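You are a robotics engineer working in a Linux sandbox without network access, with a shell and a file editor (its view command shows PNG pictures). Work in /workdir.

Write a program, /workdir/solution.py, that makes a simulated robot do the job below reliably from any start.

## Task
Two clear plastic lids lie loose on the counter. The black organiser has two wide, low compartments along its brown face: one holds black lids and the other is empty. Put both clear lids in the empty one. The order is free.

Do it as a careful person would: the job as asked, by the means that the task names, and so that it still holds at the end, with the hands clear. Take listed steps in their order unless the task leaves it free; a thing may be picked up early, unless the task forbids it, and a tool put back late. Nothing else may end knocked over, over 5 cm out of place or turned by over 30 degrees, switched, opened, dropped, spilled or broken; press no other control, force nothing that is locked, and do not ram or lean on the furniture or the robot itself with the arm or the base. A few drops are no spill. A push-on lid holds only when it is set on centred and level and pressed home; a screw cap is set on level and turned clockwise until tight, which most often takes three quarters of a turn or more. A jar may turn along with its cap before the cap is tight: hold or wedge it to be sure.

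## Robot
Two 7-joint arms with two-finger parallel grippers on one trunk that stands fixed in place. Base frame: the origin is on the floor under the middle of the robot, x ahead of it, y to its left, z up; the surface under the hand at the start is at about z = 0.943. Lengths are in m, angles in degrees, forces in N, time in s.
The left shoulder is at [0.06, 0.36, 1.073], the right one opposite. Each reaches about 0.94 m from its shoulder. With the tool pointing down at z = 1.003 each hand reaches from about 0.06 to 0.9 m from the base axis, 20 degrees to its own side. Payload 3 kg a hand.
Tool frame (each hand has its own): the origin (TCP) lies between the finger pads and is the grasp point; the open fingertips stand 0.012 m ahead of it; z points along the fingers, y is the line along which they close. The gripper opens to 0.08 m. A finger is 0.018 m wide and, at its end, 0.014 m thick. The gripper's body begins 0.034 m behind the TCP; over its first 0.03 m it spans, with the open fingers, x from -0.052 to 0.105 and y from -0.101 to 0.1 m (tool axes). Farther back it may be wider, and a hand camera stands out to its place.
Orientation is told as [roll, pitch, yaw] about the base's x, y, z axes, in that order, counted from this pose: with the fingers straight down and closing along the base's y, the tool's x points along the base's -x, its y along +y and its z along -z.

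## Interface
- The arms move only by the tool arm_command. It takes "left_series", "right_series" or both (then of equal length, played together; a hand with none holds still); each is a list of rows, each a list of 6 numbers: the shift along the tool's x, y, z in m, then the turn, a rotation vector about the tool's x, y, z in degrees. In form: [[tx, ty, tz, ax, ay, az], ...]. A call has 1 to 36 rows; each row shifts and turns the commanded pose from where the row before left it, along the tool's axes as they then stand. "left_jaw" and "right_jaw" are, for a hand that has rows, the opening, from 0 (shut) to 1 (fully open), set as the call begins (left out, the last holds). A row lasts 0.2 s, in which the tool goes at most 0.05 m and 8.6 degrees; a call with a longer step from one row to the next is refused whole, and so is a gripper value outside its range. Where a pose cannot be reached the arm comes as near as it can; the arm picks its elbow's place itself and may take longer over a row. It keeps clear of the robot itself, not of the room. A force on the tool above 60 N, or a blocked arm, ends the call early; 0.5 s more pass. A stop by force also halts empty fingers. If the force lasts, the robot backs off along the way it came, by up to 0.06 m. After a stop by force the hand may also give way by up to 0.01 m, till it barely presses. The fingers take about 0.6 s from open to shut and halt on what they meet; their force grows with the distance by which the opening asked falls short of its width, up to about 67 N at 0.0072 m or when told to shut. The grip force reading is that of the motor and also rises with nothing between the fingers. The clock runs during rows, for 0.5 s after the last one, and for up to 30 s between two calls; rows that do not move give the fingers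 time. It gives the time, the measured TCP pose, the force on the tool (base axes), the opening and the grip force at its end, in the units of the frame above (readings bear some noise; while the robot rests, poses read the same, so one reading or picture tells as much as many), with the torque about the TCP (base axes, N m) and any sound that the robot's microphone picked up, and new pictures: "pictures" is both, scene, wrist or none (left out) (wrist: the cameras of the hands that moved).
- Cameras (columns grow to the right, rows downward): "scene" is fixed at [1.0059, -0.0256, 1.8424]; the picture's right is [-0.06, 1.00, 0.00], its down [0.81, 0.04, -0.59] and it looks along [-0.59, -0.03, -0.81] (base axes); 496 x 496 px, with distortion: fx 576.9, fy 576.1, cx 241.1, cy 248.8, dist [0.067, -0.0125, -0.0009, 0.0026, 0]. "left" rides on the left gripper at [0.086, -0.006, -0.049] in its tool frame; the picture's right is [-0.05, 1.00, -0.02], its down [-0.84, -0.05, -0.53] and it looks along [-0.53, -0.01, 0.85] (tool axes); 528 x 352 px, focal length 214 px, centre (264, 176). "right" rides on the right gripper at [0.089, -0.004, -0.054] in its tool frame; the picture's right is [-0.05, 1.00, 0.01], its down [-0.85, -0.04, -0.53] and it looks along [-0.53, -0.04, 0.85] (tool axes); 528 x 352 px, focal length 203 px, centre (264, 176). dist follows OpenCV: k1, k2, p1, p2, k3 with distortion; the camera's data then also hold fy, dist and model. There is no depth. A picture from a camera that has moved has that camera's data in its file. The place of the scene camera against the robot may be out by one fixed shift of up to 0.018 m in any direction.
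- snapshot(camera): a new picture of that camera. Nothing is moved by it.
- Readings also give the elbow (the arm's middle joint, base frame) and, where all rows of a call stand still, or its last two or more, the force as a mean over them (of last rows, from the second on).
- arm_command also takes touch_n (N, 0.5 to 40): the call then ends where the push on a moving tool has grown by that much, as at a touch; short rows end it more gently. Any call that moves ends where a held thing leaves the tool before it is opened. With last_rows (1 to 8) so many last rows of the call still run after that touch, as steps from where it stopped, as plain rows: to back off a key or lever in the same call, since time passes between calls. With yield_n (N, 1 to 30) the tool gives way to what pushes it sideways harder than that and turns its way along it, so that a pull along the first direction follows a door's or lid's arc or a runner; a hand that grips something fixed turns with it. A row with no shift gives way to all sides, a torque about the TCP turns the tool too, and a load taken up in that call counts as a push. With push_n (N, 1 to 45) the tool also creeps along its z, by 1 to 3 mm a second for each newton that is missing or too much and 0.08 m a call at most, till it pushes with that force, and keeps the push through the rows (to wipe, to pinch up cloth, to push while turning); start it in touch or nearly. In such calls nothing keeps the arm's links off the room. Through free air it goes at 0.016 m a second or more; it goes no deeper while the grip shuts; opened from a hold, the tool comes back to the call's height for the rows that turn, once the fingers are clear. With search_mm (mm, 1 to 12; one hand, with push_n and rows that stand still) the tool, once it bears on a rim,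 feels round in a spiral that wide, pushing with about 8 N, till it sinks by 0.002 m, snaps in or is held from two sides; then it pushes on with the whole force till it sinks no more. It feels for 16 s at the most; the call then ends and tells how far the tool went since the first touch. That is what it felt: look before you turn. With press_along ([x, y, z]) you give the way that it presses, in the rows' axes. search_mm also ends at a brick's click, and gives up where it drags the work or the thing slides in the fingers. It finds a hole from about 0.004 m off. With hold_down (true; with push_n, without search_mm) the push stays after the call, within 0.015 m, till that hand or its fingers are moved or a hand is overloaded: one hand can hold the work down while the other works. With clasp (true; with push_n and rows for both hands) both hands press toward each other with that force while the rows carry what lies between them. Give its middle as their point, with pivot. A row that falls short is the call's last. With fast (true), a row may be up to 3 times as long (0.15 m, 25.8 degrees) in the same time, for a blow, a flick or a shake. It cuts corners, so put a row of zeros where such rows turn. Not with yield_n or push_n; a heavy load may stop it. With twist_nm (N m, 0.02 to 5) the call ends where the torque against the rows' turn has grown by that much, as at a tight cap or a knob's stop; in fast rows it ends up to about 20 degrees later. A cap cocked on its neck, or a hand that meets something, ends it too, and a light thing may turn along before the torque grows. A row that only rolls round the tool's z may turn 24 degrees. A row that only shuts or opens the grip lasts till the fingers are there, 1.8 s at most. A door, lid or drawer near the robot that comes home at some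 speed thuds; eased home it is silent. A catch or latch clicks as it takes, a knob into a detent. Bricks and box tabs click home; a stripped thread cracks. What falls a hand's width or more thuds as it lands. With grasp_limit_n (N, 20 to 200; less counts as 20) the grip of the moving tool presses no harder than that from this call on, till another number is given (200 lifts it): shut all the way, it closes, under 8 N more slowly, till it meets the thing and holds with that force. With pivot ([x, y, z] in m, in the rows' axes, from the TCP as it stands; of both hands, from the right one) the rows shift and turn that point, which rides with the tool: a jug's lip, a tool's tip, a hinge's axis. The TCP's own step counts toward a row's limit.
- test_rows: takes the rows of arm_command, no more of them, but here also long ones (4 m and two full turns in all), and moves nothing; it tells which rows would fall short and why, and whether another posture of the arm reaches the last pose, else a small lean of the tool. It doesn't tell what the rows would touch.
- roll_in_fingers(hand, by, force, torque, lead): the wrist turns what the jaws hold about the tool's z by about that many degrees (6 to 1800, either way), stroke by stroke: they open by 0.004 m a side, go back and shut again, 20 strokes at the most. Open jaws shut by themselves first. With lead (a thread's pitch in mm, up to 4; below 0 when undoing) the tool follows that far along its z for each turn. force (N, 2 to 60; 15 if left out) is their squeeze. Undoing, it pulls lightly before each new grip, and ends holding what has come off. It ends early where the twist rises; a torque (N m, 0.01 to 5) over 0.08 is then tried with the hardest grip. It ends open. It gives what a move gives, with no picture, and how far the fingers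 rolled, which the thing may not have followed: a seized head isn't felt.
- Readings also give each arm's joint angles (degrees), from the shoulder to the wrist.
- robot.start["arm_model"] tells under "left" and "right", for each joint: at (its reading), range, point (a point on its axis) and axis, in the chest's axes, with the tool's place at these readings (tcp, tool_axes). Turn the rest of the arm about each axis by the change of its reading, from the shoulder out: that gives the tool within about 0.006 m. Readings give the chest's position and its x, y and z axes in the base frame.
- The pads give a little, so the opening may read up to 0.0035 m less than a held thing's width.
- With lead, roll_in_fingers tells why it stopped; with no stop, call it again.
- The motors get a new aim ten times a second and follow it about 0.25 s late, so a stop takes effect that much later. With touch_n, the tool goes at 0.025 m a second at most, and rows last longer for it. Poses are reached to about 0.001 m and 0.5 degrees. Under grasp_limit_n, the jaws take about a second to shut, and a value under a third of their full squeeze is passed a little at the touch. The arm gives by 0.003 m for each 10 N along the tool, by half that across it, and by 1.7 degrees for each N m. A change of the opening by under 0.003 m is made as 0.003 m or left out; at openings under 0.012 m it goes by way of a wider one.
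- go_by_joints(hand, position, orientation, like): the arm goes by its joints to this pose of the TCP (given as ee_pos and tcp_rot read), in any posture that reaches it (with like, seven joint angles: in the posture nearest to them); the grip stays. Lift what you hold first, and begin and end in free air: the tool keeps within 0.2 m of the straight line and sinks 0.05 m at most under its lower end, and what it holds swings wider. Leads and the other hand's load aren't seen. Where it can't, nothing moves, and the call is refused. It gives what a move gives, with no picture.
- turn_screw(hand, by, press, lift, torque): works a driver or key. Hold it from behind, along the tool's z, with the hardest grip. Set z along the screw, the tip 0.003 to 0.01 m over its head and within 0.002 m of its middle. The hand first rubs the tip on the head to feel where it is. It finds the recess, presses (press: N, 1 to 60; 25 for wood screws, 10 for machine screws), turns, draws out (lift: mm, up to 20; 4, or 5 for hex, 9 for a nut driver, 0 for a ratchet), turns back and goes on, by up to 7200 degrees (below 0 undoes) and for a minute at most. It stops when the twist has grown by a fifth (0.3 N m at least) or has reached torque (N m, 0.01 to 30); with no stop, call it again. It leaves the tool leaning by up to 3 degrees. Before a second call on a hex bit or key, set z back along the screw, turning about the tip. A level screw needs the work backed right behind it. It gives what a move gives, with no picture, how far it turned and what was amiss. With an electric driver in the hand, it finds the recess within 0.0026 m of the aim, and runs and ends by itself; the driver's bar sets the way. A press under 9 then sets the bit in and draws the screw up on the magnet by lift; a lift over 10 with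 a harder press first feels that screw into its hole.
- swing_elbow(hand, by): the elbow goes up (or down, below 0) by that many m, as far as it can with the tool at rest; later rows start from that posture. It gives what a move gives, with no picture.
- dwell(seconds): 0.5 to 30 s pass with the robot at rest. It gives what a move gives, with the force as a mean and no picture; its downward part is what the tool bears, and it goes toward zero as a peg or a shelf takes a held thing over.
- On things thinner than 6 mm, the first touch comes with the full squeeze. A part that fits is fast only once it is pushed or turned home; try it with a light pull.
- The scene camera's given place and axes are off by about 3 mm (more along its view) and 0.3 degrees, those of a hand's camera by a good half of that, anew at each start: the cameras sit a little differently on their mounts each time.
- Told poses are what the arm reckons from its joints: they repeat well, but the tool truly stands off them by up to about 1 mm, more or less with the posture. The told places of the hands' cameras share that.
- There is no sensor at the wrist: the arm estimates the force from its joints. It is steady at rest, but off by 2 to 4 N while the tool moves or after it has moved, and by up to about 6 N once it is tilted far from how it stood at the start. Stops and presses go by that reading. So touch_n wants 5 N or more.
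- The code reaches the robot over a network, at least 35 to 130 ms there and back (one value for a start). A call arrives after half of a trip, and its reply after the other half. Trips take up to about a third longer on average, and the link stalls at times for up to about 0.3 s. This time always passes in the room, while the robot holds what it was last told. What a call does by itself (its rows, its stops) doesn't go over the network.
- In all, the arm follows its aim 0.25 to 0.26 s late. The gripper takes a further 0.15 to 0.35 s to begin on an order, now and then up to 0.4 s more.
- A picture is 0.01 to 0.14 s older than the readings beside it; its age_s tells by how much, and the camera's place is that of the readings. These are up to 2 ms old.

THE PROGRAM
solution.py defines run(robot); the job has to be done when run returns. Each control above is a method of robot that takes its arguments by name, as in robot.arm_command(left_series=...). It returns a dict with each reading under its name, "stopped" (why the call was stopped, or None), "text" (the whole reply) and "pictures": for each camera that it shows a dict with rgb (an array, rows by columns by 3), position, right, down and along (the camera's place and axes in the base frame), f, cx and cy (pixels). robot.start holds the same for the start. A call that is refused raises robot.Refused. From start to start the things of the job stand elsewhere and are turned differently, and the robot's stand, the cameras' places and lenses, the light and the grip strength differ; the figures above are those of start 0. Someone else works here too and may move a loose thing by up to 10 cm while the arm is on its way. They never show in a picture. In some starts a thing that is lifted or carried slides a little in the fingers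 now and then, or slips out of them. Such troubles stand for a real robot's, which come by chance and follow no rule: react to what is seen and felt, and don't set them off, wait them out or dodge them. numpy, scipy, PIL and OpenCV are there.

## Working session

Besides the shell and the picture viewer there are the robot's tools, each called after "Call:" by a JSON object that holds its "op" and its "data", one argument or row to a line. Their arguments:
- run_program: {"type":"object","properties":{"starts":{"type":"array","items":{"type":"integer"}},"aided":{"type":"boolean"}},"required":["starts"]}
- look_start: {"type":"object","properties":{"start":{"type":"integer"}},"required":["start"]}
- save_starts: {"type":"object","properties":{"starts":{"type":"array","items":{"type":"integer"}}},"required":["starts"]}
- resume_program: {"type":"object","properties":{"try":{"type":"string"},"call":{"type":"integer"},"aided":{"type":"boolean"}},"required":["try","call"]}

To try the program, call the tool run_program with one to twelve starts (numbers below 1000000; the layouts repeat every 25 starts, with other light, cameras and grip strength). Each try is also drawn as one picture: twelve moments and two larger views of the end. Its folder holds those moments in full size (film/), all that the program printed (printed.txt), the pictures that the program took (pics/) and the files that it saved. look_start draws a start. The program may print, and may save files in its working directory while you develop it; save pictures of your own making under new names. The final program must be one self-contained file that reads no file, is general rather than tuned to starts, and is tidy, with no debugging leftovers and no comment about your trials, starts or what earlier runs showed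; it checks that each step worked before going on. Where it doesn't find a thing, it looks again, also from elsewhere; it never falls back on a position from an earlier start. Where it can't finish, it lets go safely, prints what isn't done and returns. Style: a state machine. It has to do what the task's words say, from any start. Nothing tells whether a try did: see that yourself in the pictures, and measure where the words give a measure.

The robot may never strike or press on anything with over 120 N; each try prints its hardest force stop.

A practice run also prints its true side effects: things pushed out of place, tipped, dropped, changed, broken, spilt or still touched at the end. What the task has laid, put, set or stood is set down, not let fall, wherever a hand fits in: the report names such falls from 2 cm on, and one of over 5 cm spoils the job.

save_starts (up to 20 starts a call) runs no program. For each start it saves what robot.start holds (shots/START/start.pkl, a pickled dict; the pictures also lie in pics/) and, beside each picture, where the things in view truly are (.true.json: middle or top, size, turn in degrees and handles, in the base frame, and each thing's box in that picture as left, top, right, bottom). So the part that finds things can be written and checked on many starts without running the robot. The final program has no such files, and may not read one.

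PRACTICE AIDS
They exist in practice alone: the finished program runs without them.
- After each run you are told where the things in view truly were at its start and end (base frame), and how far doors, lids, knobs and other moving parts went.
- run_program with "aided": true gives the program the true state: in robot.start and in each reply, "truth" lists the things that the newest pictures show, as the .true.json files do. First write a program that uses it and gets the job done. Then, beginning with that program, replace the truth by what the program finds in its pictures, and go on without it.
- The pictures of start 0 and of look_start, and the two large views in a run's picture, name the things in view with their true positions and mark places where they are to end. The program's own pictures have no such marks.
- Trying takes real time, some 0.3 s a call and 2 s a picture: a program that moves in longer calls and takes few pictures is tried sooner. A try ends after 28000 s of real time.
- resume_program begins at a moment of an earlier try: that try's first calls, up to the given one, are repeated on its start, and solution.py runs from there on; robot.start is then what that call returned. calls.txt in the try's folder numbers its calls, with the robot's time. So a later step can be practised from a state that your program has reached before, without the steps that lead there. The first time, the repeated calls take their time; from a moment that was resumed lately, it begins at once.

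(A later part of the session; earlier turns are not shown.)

Call:
{"op": "run_program", "data": {
  "starts": [413,420,407,405,400,417],
  "aided": true
}}

```text
start 413: the program ran to its end; ended at 301 s after 103 calls; force stops 0; side effects: none; picture: runs/061_start413/film.png
truly, at the start (base frame, m): clear lid middle [0.335, -0.129, 0.944], turned -88.0 degrees; organiser front left bay top [0.642, 0.024, 0.938], turned -94.0 degrees; clear lid middle [0.327, 0.135, 0.944], turned -100.0 degrees; black lid middle [0.621, -0.119, 1.027], turned -116.0 degrees; black lid middle [0.621, -0.118, 1.019], turned 98.0 degrees; black lid middle [0.621, -0.118, 1.011], turned -4.0 degrees; paper cup middle [0.758, -0.126, 1.105], turned -12.0 degrees; black lid middle [0.621, -0.118, 1.003], turned 143.0 degrees; black lid middle [0.621, -0.118, 0.995], turned -26.0 degrees; black lid middle [0.621, -0.117, 0.987], turned 8.0 degrees; black lid middle [0.621, -0.117, 0.979], turned 86.0 degrees; black lid middle [0.621, -0.117, 0.971], turned -83.0 degrees; paper cup middle [0.765, -0.021, 1.105], turned 169.0 degrees; paper cup middle [0.765, -0.021, 1.096], turned -168.0 degrees; black lid middle [0.621, -0.117, 0.963], turned -139.0 degrees; black lid middle [0.621, -0.117, 0.955], turned -15.0 degrees
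truly, at the end (base frame, m): clear lid middle [0.629, 0.025, 0.948], turned -97.0 degrees; organiser front left bay top [0.642, 0.024, 0.938], turned -94.0 degrees; clear lid middle [0.629, 0.025, 0.953], turned -105.0 degrees; clear plastic cup middle [0.452, -0.588, 0.987], turned 5.0 degrees; clear plastic cup middle [0.551, -0.503, 0.987], turned -62.0 degrees; lid middle [0.623, -0.765, 1.144], turned -88.0 degrees; clear plastic cup middle [0.616, -0.644, 0.987], turned -59.0 degrees; paper cup middle [0.572, 0.57, 0.98], turned -51.0 degrees
truly, parts that move: top counter chest drawer slides from 0 (shut) to 475 (open) mm: 0 at the start, 0 to 0 on the way, 0 at the end; second counter chest drawer slides from 0 (shut) to 475 (open) mm: 0 at the start, 0 to 0 on the way, 0 at the end
Not done: 1 of 2 clear lids not seen lying in the compartment.

start 420: the program ran to its end; ended at 307 s after 111 calls; force stops 0; side effects: none; picture: runs/061_start420/film.png
truly, at the start (base frame, m): clear lid middle [0.509, 0.029, 0.943], turned -144.0 degrees; organiser front left bay top [0.644, 0.085, 0.938], turned -79.0 degrees; clear lid middle [0.343, 0.186, 0.943], turned -75.0 degrees
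truly, at the end (base frame, m): clear lid middle [0.631, 0.084, 0.954], turned -133.0 degrees; organiser front left bay top [0.644, 0.085, 0.938], turned -79.0 degrees; clear lid middle [0.634, 0.086, 0.947], turned -65.0 degrees; clear plastic cup middle [0.55, -0.577, 0.986], turned -27.0 degrees
truly, parts that move: top counter chest drawer slides from 0 (shut) to 475 (open) mm: 0 at the start, 0 to 0 on the way, 0 at the end; second counter chest drawer slides from 0 (shut) to 475 (open) mm: 0 at the start, 0 to 0 on the way, 0 at the end
Not done: 1 of 2 clear lids not seen lying in the compartment.

start 407: the program ran to its end; ended at 318 s after 112 calls; force stops 0; side effects: none; picture: runs/061_start407/film.png
truly, at the start (base frame, m): clear lid middle [0.505, -0.051, 0.947], turned -23.0 degrees; organiser front left bay top [0.671, 0.092, 0.941], turned -80.0 degrees; clear lid middle [0.508, 0.309, 0.947], turned -131.0 degrees
truly, at the end (base frame, m): clear lid middle [0.656, 0.093, 0.951], turned -20.0 degrees; organiser front left bay top [0.671, 0.092, 0.941], turned -80.0 degrees; clear lid middle [0.655, 0.093, 0.956], turned -115.0 degrees; clear plastic cup middle [0.553, -0.561, 0.99], turned -41.0 degrees
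truly, parts that move: second counter chest drawer slides from 0 (shut) to 475 (open) mm: 0 at the start, 0 to 0 on the way, 0 at the end; top counter chest drawer slides from 0 (shut) to 475 (open) mm: 0 at the start, 0 to 0 on the way, 0 at the end
Not done: 1 of 2 clear lids not seen lying in the compartment.

start 405: the program ran to its end; ended at 317 s after 111 calls; force stops 0; side effects: none; picture: runs/061_start405/film.png
truly, at the start (base frame, m): clear lid middle [0.527, -0.186, 0.954], turned -31.0 degrees; organiser front left bay top [0.692, -0.029, 0.948], turned -92.0 degrees; clear lid middle [0.38, 0.078, 0.954], turned -90.0 degrees
truly, at the end (base frame, m): clear lid middle [0.673, -0.028, 0.969], turned -37.0 degrees; organiser front left bay top [0.692, -0.029, 0.948], turned -92.0 degrees; clear lid middle [0.7, -0.026, 0.958], turned -80.0 degrees; clear plastic cup middle [0.48, -0.634, 0.997], turned -71.0 degrees; clear plastic cup middle [0.583, -0.564, 0.997], turned -80.0 degrees; paper cup middle [0.658, 0.596, 0.99], turned -31.0 degrees
truly, parts that move: top counter chest drawer slides from 0 (shut) to 475 (open) mm: 0 at the start, 0 to 0 on the way, 0 at the end; second counter chest drawer slides from 0 (shut) to 475 (open) mm: 0 at the start, 0 to 0 on the way, 0 at the end
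Not done: 1 of 2 clear lids not seen lying in the compartment.

start 400: the program ran to its end; ended at 339 s after 119 calls; force stops 0; side effects: none; picture: runs/061_start400/film.png
truly, at the start (base frame, m): clear lid middle [0.563, -0.234, 0.952], turned -61.0 degrees; organiser front left bay top [0.733, -0.016, 0.947], turned -99.0 degrees; clear lid middle [0.571, 0.155, 0.952], turned 103.0 degrees; black lid middle [0.698, -0.155, 1.035], turned -122.0 degrees; black lid middle [0.698, -0.155, 1.027], turned 92.0 degrees; black lid middle [0.698, -0.155, 1.019], turned -9.0 degrees; black lid middle [0.698, -0.155, 1.011], turned 137.0 degrees; black lid middle [0.698, -0.154, 1.003], turned -32.0 degrees; black lid middle [0.698, -0.154, 0.995], turned 2.0 degrees; black lid middle [0.698, -0.154, 0.987], turned 81.0 degrees; black lid middle [0.698, -0.154, 0.979], turned -88.0 degrees
truly, at the end (base frame, m): clear lid middle [0.72, -0.013, 0.966], turned -60.0 degrees; organiser front left bay top [0.733, -0.016, 0.947], turned -99.0 degrees; clear lid middle [0.738, -0.014, 0.956], turned 93.0 degrees; clear plastic cup middle [0.392, -0.66, 0.995], turned -14.0 degrees; clear plastic cup middle [0.502, -0.564, 0.995], turned -129.0 degrees
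truly, parts that move: top counter chest drawer slides from 0 (shut) to 475 (open) mm: 0 at the start, 0 to 0 on the way, 0 at the end; second counter chest drawer slides from 0 (shut) to 475 (open) mm: 0 at the start, 0 to 0 on the way, 0 at the end
Not done: 1 of 2 clear lids not seen lying in the compartment.

start 417: the program ran to its end; ended at 344 s after 131 calls; force stops 0; side effects: none; picture: runs/061_start417/film.png
truly, at the start (base frame, m): clear lid middle [0.646, -0.269, 0.941], turned -46.0 degrees; organiser front left bay top [0.881, -0.02, 0.935], turned -72.0 degrees; clear lid middle [0.69, 0.159, 0.941], turned 134.0 degrees; clear plastic cup middle [0.662, -0.443, 0.984], turned -146.0 degrees; clear plastic cup middle [0.693, -0.612, 0.984], turned -63.0 degrees; clear plastic cup middle [0.531, -0.633, 0.984], turned -37.0 degrees
truly, at the end (base frame, m): clear lid middle [0.866, -0.023, 0.95], turned -37.0 degrees; organiser front left bay top [0.881, -0.02, 0.935], turned -72.0 degrees; clear lid middle [0.867, -0.023, 0.945], turned 142.0 degrees; clear plastic cup middle [0.531, -0.633, 0.984], turned -37.0 degrees
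truly, parts that move: top counter chest drawer slides from 0 (shut) to 475 (open) mm: 0 at the start, 0 to 0 on the way, 0 at the end; second counter chest drawer slides from 0 (shut) to 475 (open) mm: 0 at the start, 0 to 0 on the way, 0 at the end
Not done: 1 of 2 clear lids not seen lying in the compartment.
```

```bash
cd /workdir && for s in 413 420 407 405 400 417; do echo "== $s"; f=runs/061_start$s/trace.txt; grep inspect $f | sed 's/\[(.*)\]//' | cut -c1-120 | head -2; n=$(grep -n inspect $f | tail -1 | cut -d: -f1); tail -n +$((n+1)) $f | cut -c1-150; done; cp main.py solution.py; cp main.py m7.py; tail -3 solution.py
```

```text
== 413
50 inspect l    fit 0.78[-22  -1] haze 0.44699999690055847 haze 0.45399999618530273 haze 0.4569999873638153 haze 0.44499
80 inspect l    fit 0.70[-17  -2] haze 0.6520000100135803 haze 0.6470000147819519 haze 0.6549999713897705 haze 0.6280000
89 survey l  []  fit 0.05UP[-13  10] fit 0.11[ 9 11] fit 0.06UP[ 7 -5]
92 survey l  []  fit 0.10[11  7] fit 0.09UP[-2 -9] fit 0.08UP[ 4 -4]
95 survey l  [[0.95, -0.08]]  fit 0.13UP[ 6 -4] fit 0.04UP[-10  10] fit 0.09UP[8 4] fit 0.09UP[11 -1]
   call 99 [('right hand out of reach, approached as far as the arm can', 'row 17 (row 17: the arm is stretched; short by 0.03 m and 0.0 degrees)')]
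   call 100 [('right hand out of reach, approached as far as the arm can', 'row 2 (row 2: the arm is stretched; short by 0.02 m and 0.0 degrees)')]
98 locate r  [] 
   call 101 [('right hand out of reach, approached as far as the arm can', 'row 1 (row 1: the arm is stretched; short by 0.006 m and 0.0 degrees)')]
== 420
48 inspect r    fit 0.78[-23  -5] haze 0.3540000021457672 haze 0.35499998927116394 haze 0.35600000619888306 haze 0.35899
92 inspect r    fit 0.56[-14  -3] haze 0.5669999718666077 haze 0.5550000071525574 haze 0.5559999942779541 haze 0.5559999
102 survey r  []  fit 0.05UP[-7  8]
105 survey r  [] 
108 survey r  []  fit 0.06UP[-10   2]
== 407
49 inspect l    fit 0.75[-21  -4] haze 0.41200000047683716 haze 0.41499999165534973 haze 0.4090000092983246 haze 0.39599
93 inspect l    fit 0.73[-19  -1] haze 0.6990000009536743 haze 0.6809999942779541 haze 0.6520000100135803 haze 0.6209999
103 survey l  []  fit 0.05UP[ 7 10]
106 survey l  []  fit 0.04UP[-4  3]
109 survey l  []  fit 0.05[-2 -6] fit 0.09UP[ -9 -10]
== 405
47 inspect l    fit 0.80[-23   3] haze 0.4269999861717224 haze 0.4309999942779541 haze 0.4390000104904175 haze 0.4350000
86 inspect l    fit 0.65[4 1] haze 0.6909999847412109 haze 0.6779999732971191 haze 0.6589999794960022 haze 0.69300001859
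95 survey l  []  fit 0.10UP[10 12] fit 0.12UP[13 -9] fit 0.13UP[ 5 -3]
98 survey l  [[0.87, 0.52]]  fit 0.12UP[2 4] fit 0.11UP[9 1] fit 0.08[-1  9]
101 locate l  [] 
103 survey l  [[0.72, 0.44]]  fit 0.11UP[13 11] fit 0.13UP[ 6 -4]
106 locate l  [] 
== 400
55 inspect r    fit 0.75[-23   6] haze 0.3199999928474426 haze 0.3230000138282776 haze 0.3199999928474426 haze 0.3170000
100 inspect r    fit 0.52[2 1] haze 0.7419999837875366 haze 0.7979999780654907 haze 0.7929999828338623 haze 0.7639999985
110 survey r  [] 
113 survey r  []  fit 0.05UP[5 4] fit 0.05[-9  3]
116 survey r  []  fit 0.07[-11   5]
== 417
61 inspect r    fit 0.77[-21  -6] haze 0.41200000047683716 haze 0.40299999713897705 haze 0.4050000011920929 haze 0.40999
112 inspect r    fit 0.81[-17  -6] haze 0.6650000214576721 haze 0.6650000214576721 haze 0.6660000085830688 haze 0.652999
122 survey r  []  fit 0.04UP[-13   8] fit 0.06[ 0 -4]
125 survey r  []  fit 0.06UP[-2 -4] fit 0.05[-6  8]
128 survey r  []  fit 0.03[13 -1] fit 0.05UP[11  4]

def run(robot):
    Job(robot).run()
```

Call:
{"op": "run_program", "data": {
  "starts": [513,524,500,501,502,503,504,505,506,507,508,509]
}}

```text
start 513: the program ran to its end; ended at 239 s after 85 calls; force stops 0; side effects: none; picture: runs/062_start513/film.png
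truly, at the start (base frame, m): clear lid middle [0.335, -0.129, 0.944], turned -88.0 degrees; organiser front left bay top [0.642, 0.024, 0.938], turned -94.0 degrees; clear lid middle [0.327, 0.135, 0.944], turned -100.0 degrees; paper cup middle [0.758, -0.126, 1.105], turned -12.0 degrees; black lid middle [0.621, -0.119, 1.027], turned -116.0 degrees; paper cup middle [0.758, -0.126, 1.096], turned -57.0 degrees; black lid middle [0.621, -0.118, 1.019], turned 98.0 degrees; black lid middle [0.621, -0.118, 1.011], turned -4.0 degrees; black lid middle [0.621, -0.118, 1.003], turned 143.0 degrees; paper cup middle [0.765, -0.021, 1.105], turned 169.0 degrees; black lid middle [0.621, -0.118, 0.995], turned -26.0 degrees; paper cup middle [0.765, -0.021, 1.096], turned -168.0 degrees; black lid middle [0.621, -0.117, 0.987], turned 8.0 degrees; paper cup middle [0.765, -0.021, 1.086], turned -146.0 degrees; black lid middle [0.621, -0.117, 0.979], turned 86.0 degrees; black lid middle [0.621, -0.117, 0.971], turned -83.0 degrees
truly, at the end (base frame, m): clear lid middle [0.65, 0.014, 0.948], turned 163.0 degrees; organiser front left bay top [0.642, 0.024, 0.938], turned -94.0 degrees; clear lid middle [0.622, 0.027, 0.959], turned -106.0 degrees; clear plastic cup middle [0.452, -0.588, 0.987], turned 5.0 degrees; clear plastic cup middle [0.551, -0.503, 0.987], turned -62.0 degrees; lid middle [0.623, -0.765, 1.144], turned -88.0 degrees; clear plastic cup middle [0.616, -0.644, 0.987], turned -59.0 degrees
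truly, parts that move: top counter chest drawer slides from 0 (shut) to 475 (open) mm: 0 at the start, 0 to 0 on the way, 0 at the end; second counter chest drawer slides from 0 (shut) to 475 (open) mm: 0 at the start, 0 to 0 on the way, 0 at the end
Done: both clear lids lie in the compartment that was empty.

start 524: the program ran to its end; ended at 274 s after 97 calls; force stops 0; side effects: none; picture: runs/062_start524/film.png
truly, at the start (base frame, m): clear lid middle [0.763, 0.194, 0.951], turned 124.0 degrees; organiser front left bay top [0.935, 0.151, 0.945], turned -99.0 degrees; clear lid middle [0.663, 0.339, 0.951], turned 86.0 degrees; paper cup middle [0.695, 0.612, 0.987], turned -97.0 degrees
truly, at the end (base frame, m): clear lid middle [0.917, 0.157, 0.963], turned 118.0 degrees; organiser front left bay top [0.935, 0.151, 0.945], turned -99.0 degrees; clear lid middle [0.929, 0.156, 0.955], turned 75.0 degrees; clear plastic cup middle [0.549, -0.489, 0.994], turned -25.0 degrees; clear plastic cup middle [0.663, -0.448, 0.994], turned -35.0 degrees
truly, parts that move: top counter chest drawer slides from 0 (shut) to 475 (open) mm: 0 at the start, 0 to 0 on the way, 0 at the end; second counter chest drawer slides from 0 (shut) to 475 (open) mm: 0 at the start, 0 to 0 on the way, 0 at the end
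Done: both clear lids lie in the compartment that was empty.

start 500: the program ran to its end; ended at 268 s after 101 calls; force stops 0; side effects: none; picture: runs/062_start500/film.png
truly, at the start (base frame, m): clear lid middle [0.563, -0.234, 0.952], turned -61.0 degrees; organiser front left bay top [0.733, -0.016, 0.947], turned -99.0 degrees; clear lid middle [0.571, 0.155, 0.952], turned 103.0 degrees; black lid middle [0.698, -0.155, 1.035], turned -122.0 degrees; black lid middle [0.698, -0.155, 1.027], turned 92.0 degrees
truly, at the end (base frame, m): clear lid middle [0.715, -0.011, 0.967], turned -66.0 degrees; organiser front left bay top [0.733, -0.016, 0.947], turned -99.0 degrees; clear lid middle [0.759, -0.006, 0.956], turned -172.0 degrees; clear plastic cup middle [0.502, -0.564, 0.995], turned -129.0 degrees; clear plastic cup middle [0.392, -0.66, 0.995], turned -14.0 degrees; clear plastic cup middle [0.56, -0.728, 0.995], turned -89.0 degrees
truly, parts that move: top counter chest drawer slides from 0 (shut) to 475 (open) mm: 0 at the start, 0 to 0 on the way, 0 at the end; second counter chest drawer slides from 0 (shut) to 475 (open) mm: 0 at the start, 0 to 0 on the way, 0 at the end
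Done: both clear lids lie in the compartment that was empty.

start 501: the program ran to its end; ended at 268 s after 96 calls; force stops 0; side effects: none; picture: runs/062_start501/film.png
truly, at the start (base frame, m): clear lid middle [0.488, -0.219, 0.955], turned -150.0 degrees; organiser front left bay top [0.904, -0.014, 0.949], turned -88.0 degrees; clear lid middle [0.555, -0.068, 0.955], turned -176.0 degrees
truly, at the end (base frame, m): clear lid middle [0.882, -0.014, 0.97], turned -142.0 degrees; organiser front left bay top [0.904, -0.014, 0.949], turned -88.0 degrees; clear lid middle [0.921, -0.009, 0.959], turned -173.0 degrees; clear plastic cup middle [0.455, -0.691, 0.998], turned -21.0 degrees; clear plastic cup middle [0.612, -0.596, 0.998], turned -132.0 degrees; paper cup middle [0.644, 0.48, 0.992], turned -47.0 degrees
truly, parts that move: top counter chest drawer slides from 0 (shut) to 475 (open) mm: 0 at the start, 0 to 0 on the way, 0 at the end; second counter chest drawer slides from 0 (shut) to 475 (open) mm: 0 at the start, 0 to 0 on the way, 0 at the end
Done: both clear lids lie in the compartment that was empty.

start 502: the program ran to its end; ended at 268 s after 103 calls; force stops 0; side effects: none; picture: runs/062_start502/film.png
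truly, at the start (base frame, m): clear lid middle [0.558, -0.168, 0.951], turned -172.0 degrees; organiser front left bay top [0.762, 0.025, 0.945], turned -95.0 degrees; clear lid middle [0.557, 0.119, 0.951], turned 57.0 degrees; black lid middle [0.738, -0.117, 1.034], turned -117.0 degrees; black lid middle [0.738, -0.117, 1.026], turned 97.0 degrees; black lid middle [0.738, -0.116, 1.018], turned -4.0 degrees; black lid middle [0.738, -0.116, 1.01], turned 142.0 degrees; black lid middle [0.738, -0.116, 1.002], turned -27.0 degrees; black lid middle [0.738, -0.116, 0.994], turned 7.0 degrees; black lid middle [0.738, -0.116, 0.986], turned 85.0 degrees; black lid middle [0.738, -0.115, 0.978], turned -83.0 degrees; black lid middle [0.738, -0.115, 0.97], turned -140.0 degrees; clear plastic cup middle [0.565, -0.526, 0.994], turned -106.0 degrees
truly, at the end (base frame, m): clear lid middle [0.747, 0.03, 0.962], turned -172.0 degrees; organiser front left bay top [0.762, 0.025, 0.945], turned -95.0 degrees; clear lid middle [0.75, 0.028, 0.955], turned 53.0 degrees; clear plastic cup middle [0.437, -0.644, 0.994], turned -39.0 degrees; clear plastic cup middle [0.565, -0.526, 0.994], turned -106.0 degrees; clear plastic cup middle [0.629, -0.643, 0.994], turned -74.0 degrees
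truly, parts that move: top counter chest drawer slides from 0 (shut) to 475 (open) mm: 0 at the start, 0 to 0 on the way, 0 at the end; second counter chest drawer slides from 0 (shut) to 475 (open) mm: 0 at the start, 0 to 0 on the way, 0 at the end
Done: both clear lids lie in the compartment that was empty.

start 503: the program ran to its end; ended at 260 s after 97 calls; force stops 0; side effects: none; picture: runs/062_start503/film.png
truly, at the start (base frame, m): clear lid middle [0.648, -0.084, 0.957], turned 88.0 degrees; organiser front left bay top [0.87, 0.189, 0.951], turned -81.0 degrees; clear lid middle [0.588, 0.107, 0.957], turned -29.0 degrees
truly, at the end (base frame, m): clear lid middle [0.864, 0.191, 0.961], turned 81.0 degrees; organiser front left bay top [0.87, 0.189, 0.951], turned -81.0 degrees; clear lid middle [0.85, 0.187, 0.971], turned -24.0 degrees; clear plastic cup middle [0.479, -0.617, 1.0], turned -63.0 degrees; clear plastic cup middle [0.586, -0.467, 1.0], turned -43.0 degrees; paper cup middle [0.68, 0.568, 0.993], turned -142.0 degrees
truly, parts that move: top counter chest drawer slides from 0 (shut) to 475 (open) mm: 0 at the start, 0 to 0 on the way, 0 at the end; second counter chest drawer slides from 0 (shut) to 475 (open) mm: 0 at the start, 0 to 0 on the way, 0 at the end
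Done: both clear lids lie in the compartment that was empty.

start 504: the program ran to its end; ended at 275 s after 99 calls; force stops 0; side effects: none; picture: runs/062_start504/film.png
truly, at the start (base frame, m): clear lid middle [0.638, -0.023, 0.946], turned -123.0 degrees; organiser front left bay top [0.878, 0.122, 0.94], turned -85.0 degrees; clear lid middle [0.655, 0.116, 0.946], turned -60.0 degrees
truly, at the end (base frame, m): clear lid middle [0.893, 0.124, 0.95], turned -114.0 degrees; organiser front left bay top [0.878, 0.122, 0.94], turned -85.0 degrees; clear lid middle [0.857, 0.121, 0.961], turned -61.0 degrees; clear plastic cup middle [0.523, -0.642, 0.989], turned 7.0 degrees; clear plastic cup middle [0.668, -0.543, 0.989], turned -98.0 degrees
truly, parts that move: top counter chest drawer slides from 0 (shut) to 475 (open) mm: 0 at the start, 0 to 0 on the way, 0 at the end; second counter chest drawer slides from 0 (shut) to 475 (open) mm: 0 at the start, 0 to 0 on the way, 0 at the end
Done: both clear lids lie in the compartment that was empty.

start 505: the program ran to its end; ended at 250 s after 93 calls; force stops 0; side effects: none; picture: runs/062_start505/film.png
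truly, at the start (base frame, m): clear lid middle [0.527, -0.186, 0.954], turned -31.0 degrees; organiser front left bay top [0.692, -0.029, 0.948], turned -92.0 degrees; clear lid middle [0.38, 0.078, 0.954], turned -90.0 degrees; black lid middle [0.674, -0.172, 1.037], turned -115.0 degrees; black lid middle [0.674, -0.171, 1.029], turned 99.0 degrees; black lid middle [0.674, -0.171, 1.021], turned -2.0 degrees; black lid middle [0.674, -0.171, 1.013], turned 144.0 degrees; black lid middle [0.674, -0.171, 1.005], turned -25.0 degrees; black lid middle [0.674, -0.17, 0.997], turned 9.0 degrees; black lid middle [0.674, -0.17, 0.989], turned 88.0 degrees; paper cup middle [0.811, -0.176, 1.115], turned -10.0 degrees; black lid middle [0.674, -0.17, 0.981], turned -81.0 degrees; black lid middle [0.674, -0.17, 0.973], turned -138.0 degrees; black lid middle [0.674, -0.17, 0.965], turned -14.0 degrees; black lid middle [0.674, -0.17, 0.957], turned -115.0 degrees; paper cup middle [0.816, -0.071, 1.115], turned 171.0 degrees
truly, at the end (base frame, m): clear lid middle [0.671, -0.024, 0.968], turned -38.0 degrees; organiser front left bay top [0.692, -0.029, 0.948], turned -92.0 degrees; clear lid middle [0.722, -0.028, 0.958], turned -84.0 degrees; clear plastic cup middle [0.48, -0.634, 0.997], turned -71.0 degrees; clear plastic cup middle [0.583, -0.564, 0.997], turned -80.0 degrees; paper cup middle [0.658, 0.596, 0.99], turned -31.0 degrees
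truly, parts that move: top counter chest drawer slides from 0 (shut) to 475 (open) mm: 0 at the start, 0 to 0 on the way, 0 at the end; second counter chest drawer slides from 0 (shut) to 475 (open) mm: 0 at the start, 0 to 0 on the way, 0 at the end
Done: both clear lids lie in the compartment that was empty.

start 506: the program ran to its end; ended at 268 s after 95 calls; force stops 0; side effects: none; picture: runs/062_start506/film.png
truly, at the start (base frame, m): clear lid middle [0.552, -0.22, 0.95], turned 52.0 degrees; organiser front left bay top [0.873, 0.114, 0.944], turned -105.0 degrees; clear lid middle [0.562, 0.146, 0.95], turned 83.0 degrees
truly, at the end (base frame, m): clear lid middle [0.861, 0.114, 0.954], turned 38.0 degrees; organiser front left bay top [0.873, 0.114, 0.944], turned -105.0 degrees; clear lid middle [0.859, 0.12, 0.961], turned 64.0 degrees; clear plastic cup middle [0.503, -0.547, 0.993], turned 17.0 degrees; lid middle [0.65, -0.704, 1.15], turned -46.0 degrees; clear plastic cup middle [0.669, -0.424, 0.993], turned -105.0 degrees
truly, parts that move: top counter chest drawer slides from 0 (shut) to 475 (open) mm: 0 at the start, 0 to 0 on the way, 0 at the end; second counter chest drawer slides from 0 (shut) to 475 (open) mm: 0 at the start, 0 to 0 on the way, 0 at the end
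Done: both clear lids lie in the compartment that was empty.

start 507: the program ran to its end; ended at 257 s after 94 calls; force stops 0; side effects: none; picture: runs/062_start507/film.png
truly, at the start (base frame, m): clear lid middle [0.505, -0.051, 0.947], turned -23.0 degrees; organiser front left bay top [0.671, 0.092, 0.941], turned -80.0 degrees; clear lid middle [0.508, 0.309, 0.947], turned -131.0 degrees
truly, at the end (base frame, m): clear lid middle [0.69, 0.107, 0.951], turned -37.0 degrees; organiser front left bay top [0.671, 0.092, 0.941], turned -80.0 degrees; clear lid middle [0.651, 0.091, 0.962], turned -117.0 degrees; clear plastic cup middle [0.553, -0.561, 0.99], turned -41.0 degrees; paper cup middle [0.584, 0.625, 0.983], turned -39.0 degrees; clear plastic cup middle [0.696, -0.415, 0.99], turned -47.0 degrees
truly, parts that move: top counter chest drawer slides from 0 (shut) to 475 (open) mm: 0 at the start, 0 to 0 on the way, 0 at the end; second counter chest drawer slides from 0 (shut) to 475 (open) mm: 0 at the start, 0 to 0 on the way, 0 at the end
Done: both clear lids lie in the compartment that was empty.

start 508: the program ran to its end; ended at 265 s after 98 calls; force stops 0; side effects: none; picture: runs/062_start508/film.png
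truly, at the start (base frame, m): clear lid middle [0.559, -0.036, 0.943], turned -68.0 degrees; organiser front left bay top [0.821, 0.2, 0.938], turned -90.0 degrees; clear lid middle [0.647, 0.149, 0.943], turned -40.0 degrees
truly, at the end (base frame, m): clear lid middle [0.837, 0.196, 0.947], turned -75.0 degrees; organiser front left bay top [0.821, 0.2, 0.938], turned -90.0 degrees; clear lid middle [0.8, 0.202, 0.959], turned -59.0 degrees; paper cup middle [0.573, 0.546, 0.98], turned -123.0 degrees; clear plastic cup middle [0.507, -0.666, 0.987], turned -55.0 degrees; clear plastic cup middle [0.676, -0.498, 0.987], turned -85.0 degrees; paper cup middle [0.551, 0.722, 0.98], turned -51.0 degrees
truly, parts that move: top counter chest drawer slides from 0 (shut) to 475 (open) mm: 0 at the start, 0 to 0 on the way, 0 at the end; second counter chest drawer slides from 0 (shut) to 475 (open) mm: 0 at the start, 0 to 0 on the way, 0 at the end
Done: both clear lids lie in the compartment that was empty.

start 509: the program ran to its end; ended at 326 s after 113 calls; force stops 0; side effects: none; picture: runs/062_start509/film.png
truly, at the start (base frame, m): clear lid middle [0.621, 0.143, 0.941], turned 1.0 degrees; organiser front left bay top [0.855, 0.127, 0.936], turned -108.0 degrees; clear lid middle [0.623, 0.261, 0.941], turned -162.0 degrees
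truly, at the end (base frame, m): clear lid middle [0.852, 0.116, 0.945], turned -145.0 degrees; organiser front left bay top [0.855, 0.127, 0.936], turned -108.0 degrees; clear lid middle [0.836, 0.135, 0.956], turned 172.0 degrees; clear plastic cup middle [0.478, -0.54, 0.984], turned -57.0 degrees; clear plastic cup middle [0.578, -0.486, 0.984], turned -64.0 degrees; clear plastic cup middle [0.655, -0.573, 0.984], turned -40.0 degrees; paper cup middle [0.571, 0.7, 0.978], turned -54.0 degrees; paper cup middle [0.671, 0.574, 0.978], turned -108.0 degrees
truly, parts that move: second counter chest drawer slides from 0 (shut) to 475 (open) mm: 0 at the start, 0 to 0 on the way, 0 at the end; top counter chest drawer slides from 0 (shut) to 475 (open) mm: 0 at the start, 0 to 0 on the way, 0 at the end
Done: both clear lids lie in the compartment that was empty.
```

Call:
{"op": "run_program", "data": {
  "starts": [510,511,512,514,515,516,517,518,519,520,521,522]
}}

```text
start 510: the program ran to its end; ended at 276 s after 100 calls; force stops 0; side effects: none; picture: runs/063_start510/film.png
truly, at the start (base frame, m): clear lid middle [0.568, -0.024, 0.947], turned 136.0 degrees; organiser front left bay top [0.733, 0.075, 0.941], turned -73.0 degrees; clear lid middle [0.46, 0.256, 0.947], turned 81.0 degrees
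truly, at the end (base frame, m): clear lid middle [0.713, 0.07, 0.962], turned 139.0 degrees; organiser front left bay top [0.733, 0.075, 0.941], turned -73.0 degrees; clear lid middle [0.733, 0.074, 0.951], turned 93.0 degrees; clear plastic cup middle [0.474, -0.591, 0.99], turned -56.0 degrees; paper cup middle [0.51, 0.618, 0.984], turned -125.0 degrees; clear plastic cup middle [0.6, -0.423, 0.99], turned -90.0 degrees; clear plastic cup middle [0.649, -0.607, 0.99], turned -1.0 degrees
truly, parts that move: second counter chest drawer slides from 0 (shut) to 475 (open) mm: 0 at the start, 0 to 0 on the way, 0 at the end; top counter chest drawer slides from 0 (shut) to 475 (open) mm: 0 at the start, 0 to 0 on the way, 0 at the end
Done: both clear lids lie in the compartment that was empty.

start 511: the program ran to its end; ended at 271 s after 100 calls; force stops 0; side effects: none; picture: runs/063_start511/film.png
truly, at the start (base frame, m): clear lid middle [0.568, 0.02, 0.944], turned -82.0 degrees; organiser front left bay top [0.908, 0.043, 0.939], turned -115.0 degrees; clear lid middle [0.767, 0.191, 0.944], turned -58.0 degrees
truly, at the end (base frame, m): clear lid middle [0.922, 0.022, 0.948], turned 144.0 degrees; organiser front left bay top [0.908, 0.043, 0.939], turned -115.0 degrees; clear lid middle [0.889, 0.049, 0.959], turned -72.0 degrees; clear plastic cup middle [0.522, -0.582, 0.988], turned -152.0 degrees; clear plastic cup middle [0.449, -0.696, 0.988], turned -33.0 degrees
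truly, parts that move: top counter chest drawer slides from 0 (shut) to 475 (open) mm: 0 at the start, 0 to 0 on the way, 0 at the end; second counter chest drawer slides from 0 (shut) to 475 (open) mm: 0 at the start, 0 to 0 on the way, 0 at the end
Done: both clear lids lie in the compartment that was empty.

start 512: the program ran to its end; ended at 235 s after 98 calls; force stops 0; side effects: clear lid on the floor; picture: runs/063_start512/film.png
truly, at the start (base frame, m): clear lid middle [0.63, -0.21, 0.955], turned 34.0 degrees; organiser front left bay top [0.848, -0.062, 0.95], turned -82.0 degrees; clear lid middle [0.701, -0.053, 0.955], turned 170.0 degrees
truly, at the end (base frame, m): clear lid middle [0.838, -0.06, 0.959], turned 42.0 degrees; organiser front left bay top [0.848, -0.062, 0.95], turned -82.0 degrees; clear plastic cup middle [0.569, -0.676, 0.998], turned 10.0 degrees
truly, parts that move: top counter chest drawer slides from 0 (shut) to 475 (open) mm: 0 at the start, 0 to 0 on the way, 0 at the end; second counter chest drawer slides from 0 (shut) to 475 (open) mm: 0 at the start, 0 to 0 on the way, 0 at the end
Not done: 1 of 2 clear lids not seen lying in the compartment.

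start 514: the program ran to its end; ended at 270 s after 98 calls; force stops 0; side effects: none; picture: runs/063_start514/film.png
truly, at the start (base frame, m): clear lid middle [0.624, -0.011, 0.952], turned -5.0 degrees; organiser front left bay top [0.834, -0.079, 0.947], turned -81.0 degrees; clear lid middle [0.694, 0.205, 0.952], turned -102.0 degrees
truly, at the end (base frame, m): clear lid middle [0.857, -0.064, 0.956], turned 64.0 degrees; organiser front left bay top [0.834, -0.079, 0.947], turned -81.0 degrees; clear lid middle [0.815, -0.08, 0.967], turned -86.0 degrees; clear plastic cup middle [0.581, -0.55, 0.995], turned -58.0 degrees; clear plastic cup middle [0.46, -0.676, 0.995], turned -64.0 degrees
truly, parts that move: top counter chest drawer slides from 0 (shut) to 475 (open) mm: 0 at the start, 0 to 0 on the way, 0 at the end; second counter chest drawer slides from 0 (shut) to 475 (open) mm: 0 at the start, 0 to 0 on the way, 0 at the end
Done: both clear lids lie in the compartment that was empty.

start 515: the program ran to its end; ended at 275 s after 94 calls; force stops 0; side effects: none; picture: runs/063_start515/film.png
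truly, at the start (base frame, m): clear lid middle [0.671, 0.001, 0.95], turned 10.0 degrees; organiser front left bay top [0.862, 0.163, 0.944], turned -78.0 degrees; clear lid middle [0.565, 0.226, 0.95], turned -59.0 degrees; paper cup middle [0.652, 0.511, 0.986], turned -42.0 degrees
truly, at the end (base frame, m): clear lid middle [0.876, 0.173, 0.954], turned 22.0 degrees; organiser front left bay top [0.862, 0.163, 0.944], turned -78.0 degrees; clear lid middle [0.847, 0.163, 0.965], turned -50.0 degrees; clear plastic cup middle [0.532, -0.617, 0.993], turned -10.0 degrees; clear plastic cup middle [0.605, -0.491, 0.993], turned -41.0 degrees; paper cup middle [0.652, 0.511, 0.986], turned -42.0 degrees
truly, parts that move: top counter chest drawer slides from 0 (shut) to 475 (open) mm: 0 at the start, 0 to 0 on the way, 0 at the end; second counter chest drawer slides from 0 (shut) to 475 (open) mm: 0 at the start, 0 to 0 on the way, 0 at the end
Done: both clear lids lie in the compartment that was empty.

start 516: the program ran to its end; ended at 306 s after 108 calls; force stops 1, the hardest at 60 N; side effects: none; picture: runs/063_start516/film.png
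truly, at the start (base frame, m): clear lid middle [0.611, -0.369, 0.946], turned 57.0 degrees; organiser front left bay top [0.839, -0.117, 0.94], turned -105.0 degrees; clear lid middle [0.632, 0.113, 0.946], turned 119.0 degrees
truly, at the end (base frame, m): clear lid middle [0.823, -0.111, 0.955], turned 48.0 degrees; organiser front left bay top [0.839, -0.117, 0.94], turned -105.0 degrees; clear lid middle [0.823, -0.111, 0.95], turned 108.0 degrees; clear plastic cup middle [0.605, -0.534, 0.989], turned -49.0 degrees; clear plastic cup middle [0.477, -0.696, 0.989], turned -56.0 degrees; paper cup middle [0.622, 0.624, 0.982], turned -20.0 degrees; paper cup middle [0.697, 0.486, 0.982], turned -141.0 degrees
truly, parts that move: top counter chest drawer slides from 0 (shut) to 475 (open) mm: 0 at the start, 0 to 0 on the way, 0 at the end; second counter chest drawer slides from 0 (shut) to 475 (open) mm: 0 at the start, 0 to 0 on the way, 0 at the end
slide: stopped in row 23 (right hand): the force on the tool passed its limit at 60 N (the readings are from after the stop); the commanded pose is now the measured one
Done: both clear lids lie in the compartment that was empty.

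start 517: the program ran to its end; ended at 282 s after 104 calls; force stops 0; side effects: none; picture: runs/063_start517/film.png
truly, at the start (base frame, m): clear lid middle [0.646, -0.269, 0.941], turned -46.0 degrees; organiser front left bay top [0.881, -0.02, 0.935], turned -72.0 degrees; clear lid middle [0.69, 0.159, 0.941], turned 134.0 degrees
truly, at the end (base frame, m): clear lid middle [0.86, -0.022, 0.956], turned -26.0 degrees; organiser front left bay top [0.881, -0.02, 0.935], turned -72.0 degrees; clear lid middle [0.879, -0.014, 0.945], turned 147.0 degrees; clear plastic cup middle [0.531, -0.633, 0.984], turned -37.0 degrees; clear plastic cup middle [0.662, -0.443, 0.984], turned -146.0 degrees
truly, parts that move: top counter chest drawer slides from 0 (shut) to 475 (open) mm: 0 at the start, 0 to 0 on the way, 0 at the end; second counter chest drawer slides from 0 (shut) to 475 (open) mm: 0 at the start, 0 to 0 on the way, 0 at the end
Done: both clear lids lie in the compartment that was empty.

start 518: the program ran to its end; ended at 287 s after 104 calls; force stops 0; side effects: none; picture: runs/063_start518/film.png
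truly, at the start (base frame, m): clear lid middle [0.629, -0.226, 0.954], turned -59.0 degrees; organiser front left bay top [0.94, -0.054, 0.948], turned -110.0 degrees; clear lid middle [0.778, -0.036, 0.954], turned 53.0 degrees; black lid middle [0.88, -0.185, 1.037], turned -133.0 degrees; black lid middle [0.88, -0.185, 1.029], turned 81.0 degrees
truly, at the end (base frame, m): clear lid middle [0.943, -0.061, 0.958], turned -34.0 degrees; organiser front left bay top [0.94, -0.054, 0.948], turned -110.0 degrees; clear lid middle [0.921, -0.044, 0.969], turned 37.0 degrees; clear plastic cup middle [0.6, -0.589, 0.997], turned -75.0 degrees; clear plastic cup middle [0.472, -0.718, 0.997], turned 2.0 degrees
truly, parts that move: top counter chest drawer slides from 0 (shut) to 475 (open) mm: 0 at the start, 0 to 0 on the way, 0 at the end; second counter chest drawer slides from 0 (shut) to 475 (open) mm: 0 at the start, 0 to 0 on the way, 0 at the end
Done: both clear lids lie in the compartment that was empty.

start 519: the program ran to its end; ended at 262 s after 90 calls; force stops 0; side effects: none; picture: runs/063_start519/film.png
truly, at the start (base frame, m): clear lid middle [0.585, 0.004, 0.958], turned 63.0 degrees; organiser front left bay top [0.809, 0.214, 0.953], turned -105.0 degrees; clear lid middle [0.558, 0.292, 0.958], turned -46.0 degrees
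truly, at the end (base frame, m): clear lid middle [0.797, 0.22, 0.962], turned 65.0 degrees; organiser front left bay top [0.809, 0.214, 0.953], turned -105.0 degrees; clear lid middle [0.797, 0.22, 0.968], turned -72.0 degrees; clear plastic cup middle [0.482, -0.608, 1.002], turned 6.0 degrees; paper cup middle [0.557, 0.588, 0.995], turned -97.0 degrees; clear plastic cup middle [0.632, -0.474, 1.002], turned -125.0 degrees; clear plastic cup middle [0.602, -0.587, 1.002], turned -107.0 degrees; lid middle [0.629, -0.743, 1.159], turned -88.0 degrees
truly, parts that move: top counter chest drawer slides from 0 (shut) to 475 (open) mm: 0 at the start, 0 to 0 on the way, 0 at the end; second counter chest drawer slides from 0 (shut) to 475 (open) mm: 0 at the start, 0 to 0 on the way, 0 at the end
Done: both clear lids lie in the compartment that was empty.

start 520: the program ran to its end; ended at 263 s after 95 calls; force stops 0; side effects: none; picture: runs/063_start520/film.png
truly, at the start (base frame, m): clear lid middle [0.509, 0.029, 0.943], turned -144.0 degrees; organiser front left bay top [0.644, 0.085, 0.938], turned -79.0 degrees; clear lid middle [0.343, 0.186, 0.943], turned -75.0 degrees; black lid middle [0.659, -0.058, 1.026], turned -102.0 degrees; black lid middle [0.659, -0.058, 1.018], turned 112.0 degrees; black lid middle [0.659, -0.057, 1.01], turned 11.0 degrees; black lid middle [0.659, -0.057, 1.002], turned 157.0 degrees; black lid middle [0.659, -0.057, 0.994], turned -12.0 degrees; black lid middle [0.659, -0.057, 0.986], turned 22.0 degrees; paper cup middle [0.795, -0.031, 1.105], turned 3.0 degrees; black lid middle [0.659, -0.057, 0.978], turned 101.0 degrees; black lid middle [0.659, -0.056, 0.97], turned -68.0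 degrees; paper cup middle [0.775, 0.073, 1.105], turned -176.0 degrees; black lid middle [0.659, -0.056, 0.963], turned -124.0 degrees; paper cup middle [0.775, 0.073, 1.095], turned -154.0 degrees; black lid middle [0.659, -0.056, 0.955], turned -1.0 degrees
truly, at the end (base frame, m): clear lid middle [0.629, 0.083, 0.953], turned -135.0 degrees; organiser front left bay top [0.644, 0.085, 0.938], turned -79.0 degrees; clear lid middle [0.63, 0.083, 0.947], turned -70.0 degrees; clear plastic cup middle [0.55, -0.577, 0.986], turned -27.0 degrees; clear plastic cup middle [0.639, -0.438, 0.986], turned -91.0 degrees; paper cup middle [0.604, 0.606, 0.98], turned -96.0 degrees
truly, parts that move: second counter chest drawer slides from 0 (shut) to 475 (open) mm: 0 at the start, 0 to 0 on the way, 0 at the end; top counter chest drawer slides from 0 (shut) to 475 (open) mm: 0 at the start, 0 to 0 on the way, 0 at the end
Done: both clear lids lie in the compartment that was empty.

start 521: the program ran to its end; ended at 270 s after 104 calls; force stops 0; side effects: none; picture: runs/063_start521/film.png
truly, at the start (base frame, m): clear lid middle [0.666, -0.193, 0.946], turned -157.0 degrees; organiser front left bay top [0.818, -0.089, 0.94], turned -69.0 degrees; clear lid middle [0.622, -0.032, 0.946], turned -78.0 degrees
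truly, at the end (base frame, m): clear lid middle [0.798, -0.096, 0.961], turned -137.0 degrees; organiser front left bay top [0.818, -0.089, 0.94], turned -69.0 degrees; clear lid middle [0.838, -0.077, 0.95], turned -51.0 degrees; clear plastic cup middle [0.595, -0.493, 0.989], turned -71.0 degrees; clear plastic cup middle [0.536, -0.649, 0.989], turned -15.0 degrees; clear plastic cup middle [0.679, -0.586, 0.989], turned -53.0 degrees
truly, parts that move: top counter chest drawer slides from 0 (shut) to 475 (open) mm: 0 at the start, 0 to 0 on the way, 0 at the end; second counter chest drawer slides from 0 (shut) to 475 (open) mm: 0 at the start, 0 to 0 on the way, 0 at the end
Done: both clear lids lie in the compartment that was empty.

start 522: the program ran to its end; ended at 274 s after 98 calls; force stops 0; side effects: none; picture: runs/063_start522/film.png
truly, at the start (base frame, m): clear lid middle [0.521, -0.154, 0.949], turned 150.0 degrees; organiser front left bay top [0.776, 0.131, 0.944], turned -88.0 degrees; clear lid middle [0.489, 0.246, 0.949], turned -6.0 degrees; black lid middle [0.769, -0.013, 1.033], turned -111.0 degrees; black lid middle [0.769, -0.013, 1.025], turned 103.0 degrees; black lid middle [0.769, -0.013, 1.016], turned 2.0 degrees; black lid middle [0.769, -0.012, 1.009], turned 148.0 degrees; black lid middle [0.769, -0.012, 1.0], turned -21.0 degrees; black lid middle [0.769, -0.012, 0.993], turned 13.0 degrees; black lid middle [0.769, -0.012, 0.985], turned 92.0 degrees; black lid middle [0.769, -0.012, 0.977], turned -77.0 degrees; clear plastic cup middle [0.632, -0.405, 0.993], turned -103.0 degrees; paper cup middle [0.907, -0.007, 1.111], turned -6.0 degrees; black lid middle [0.769, -0.011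, 0.969], turned -133.0 degrees; black lid middle [0.769, -0.011, 0.961], turned -9.0 degrees; black lid middle [0.769, -0.011, 0.953], turned -111.0 degrees
truly, at the end (base frame, m): clear lid middle [0.793, 0.133, 0.953], turned 137.0 degrees; organiser front left bay top [0.776, 0.131, 0.944], turned -88.0 degrees; clear lid middle [0.755, 0.132, 0.965], turned -14.0 degrees; clear plastic cup middle [0.494, -0.565, 0.993], turned 35.0 degrees; clear plastic cup middle [0.632, -0.405, 0.993], turned -103.0 degrees; lid middle [0.708, -0.681, 1.15], turned -83.0 degrees
truly, parts that move: top counter chest drawer slides from 0 (shut) to 475 (open) mm: 0 at the start, 0 to 0 on the way, 0 at the end; second counter chest drawer slides from 0 (shut) to 475 (open) mm: 0 at the start, 0 to 0 on the way, 0 at the end
Done: both clear lids lie in the compartment that was empty.
```

Call:
{"op": "run_program", "data": {
  "starts": [523]
}}

```text
start 523: the program ran to its end; ended at 274 s after 101 calls; force stops 0; side effects: none; picture: runs/064_start523/film.png
truly, at the start (base frame, m): clear lid middle [0.591, -0.273, 0.944], turned 43.0 degrees; organiser front left bay top [0.854, -0.076, 0.938], turned -108.0 degrees; clear lid middle [0.611, 0.089, 0.944], turned 154.0 degrees
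truly, at the end (base frame, m): clear lid middle [0.838, -0.07, 0.958], turned 24.0 degrees; organiser front left bay top [0.854, -0.076, 0.938], turned -108.0 degrees; clear lid middle [0.859, -0.074, 0.948], turned 155.0 degrees; clear plastic cup middle [0.41, -0.591, 0.987], turned -69.0 degrees; clear plastic cup middle [0.578, -0.577, 0.987], turned -104.0 degrees; clear plastic cup middle [0.531, -0.703, 0.987], turned -73.0 degrees; lid middle [0.6, -0.807, 1.144], turned -77.0 degrees
truly, parts that move: second counter chest drawer slides from 0 (shut) to 475 (open) mm: 0 at the start, 0 to 0 on the way, 0 at the end; top counter chest drawer slides from 0 (shut) to 475 (open) mm: 0 at the start, 0 to 0 on the way, 0 at the end
Done: both clear lids lie in the compartment that was empty.
```

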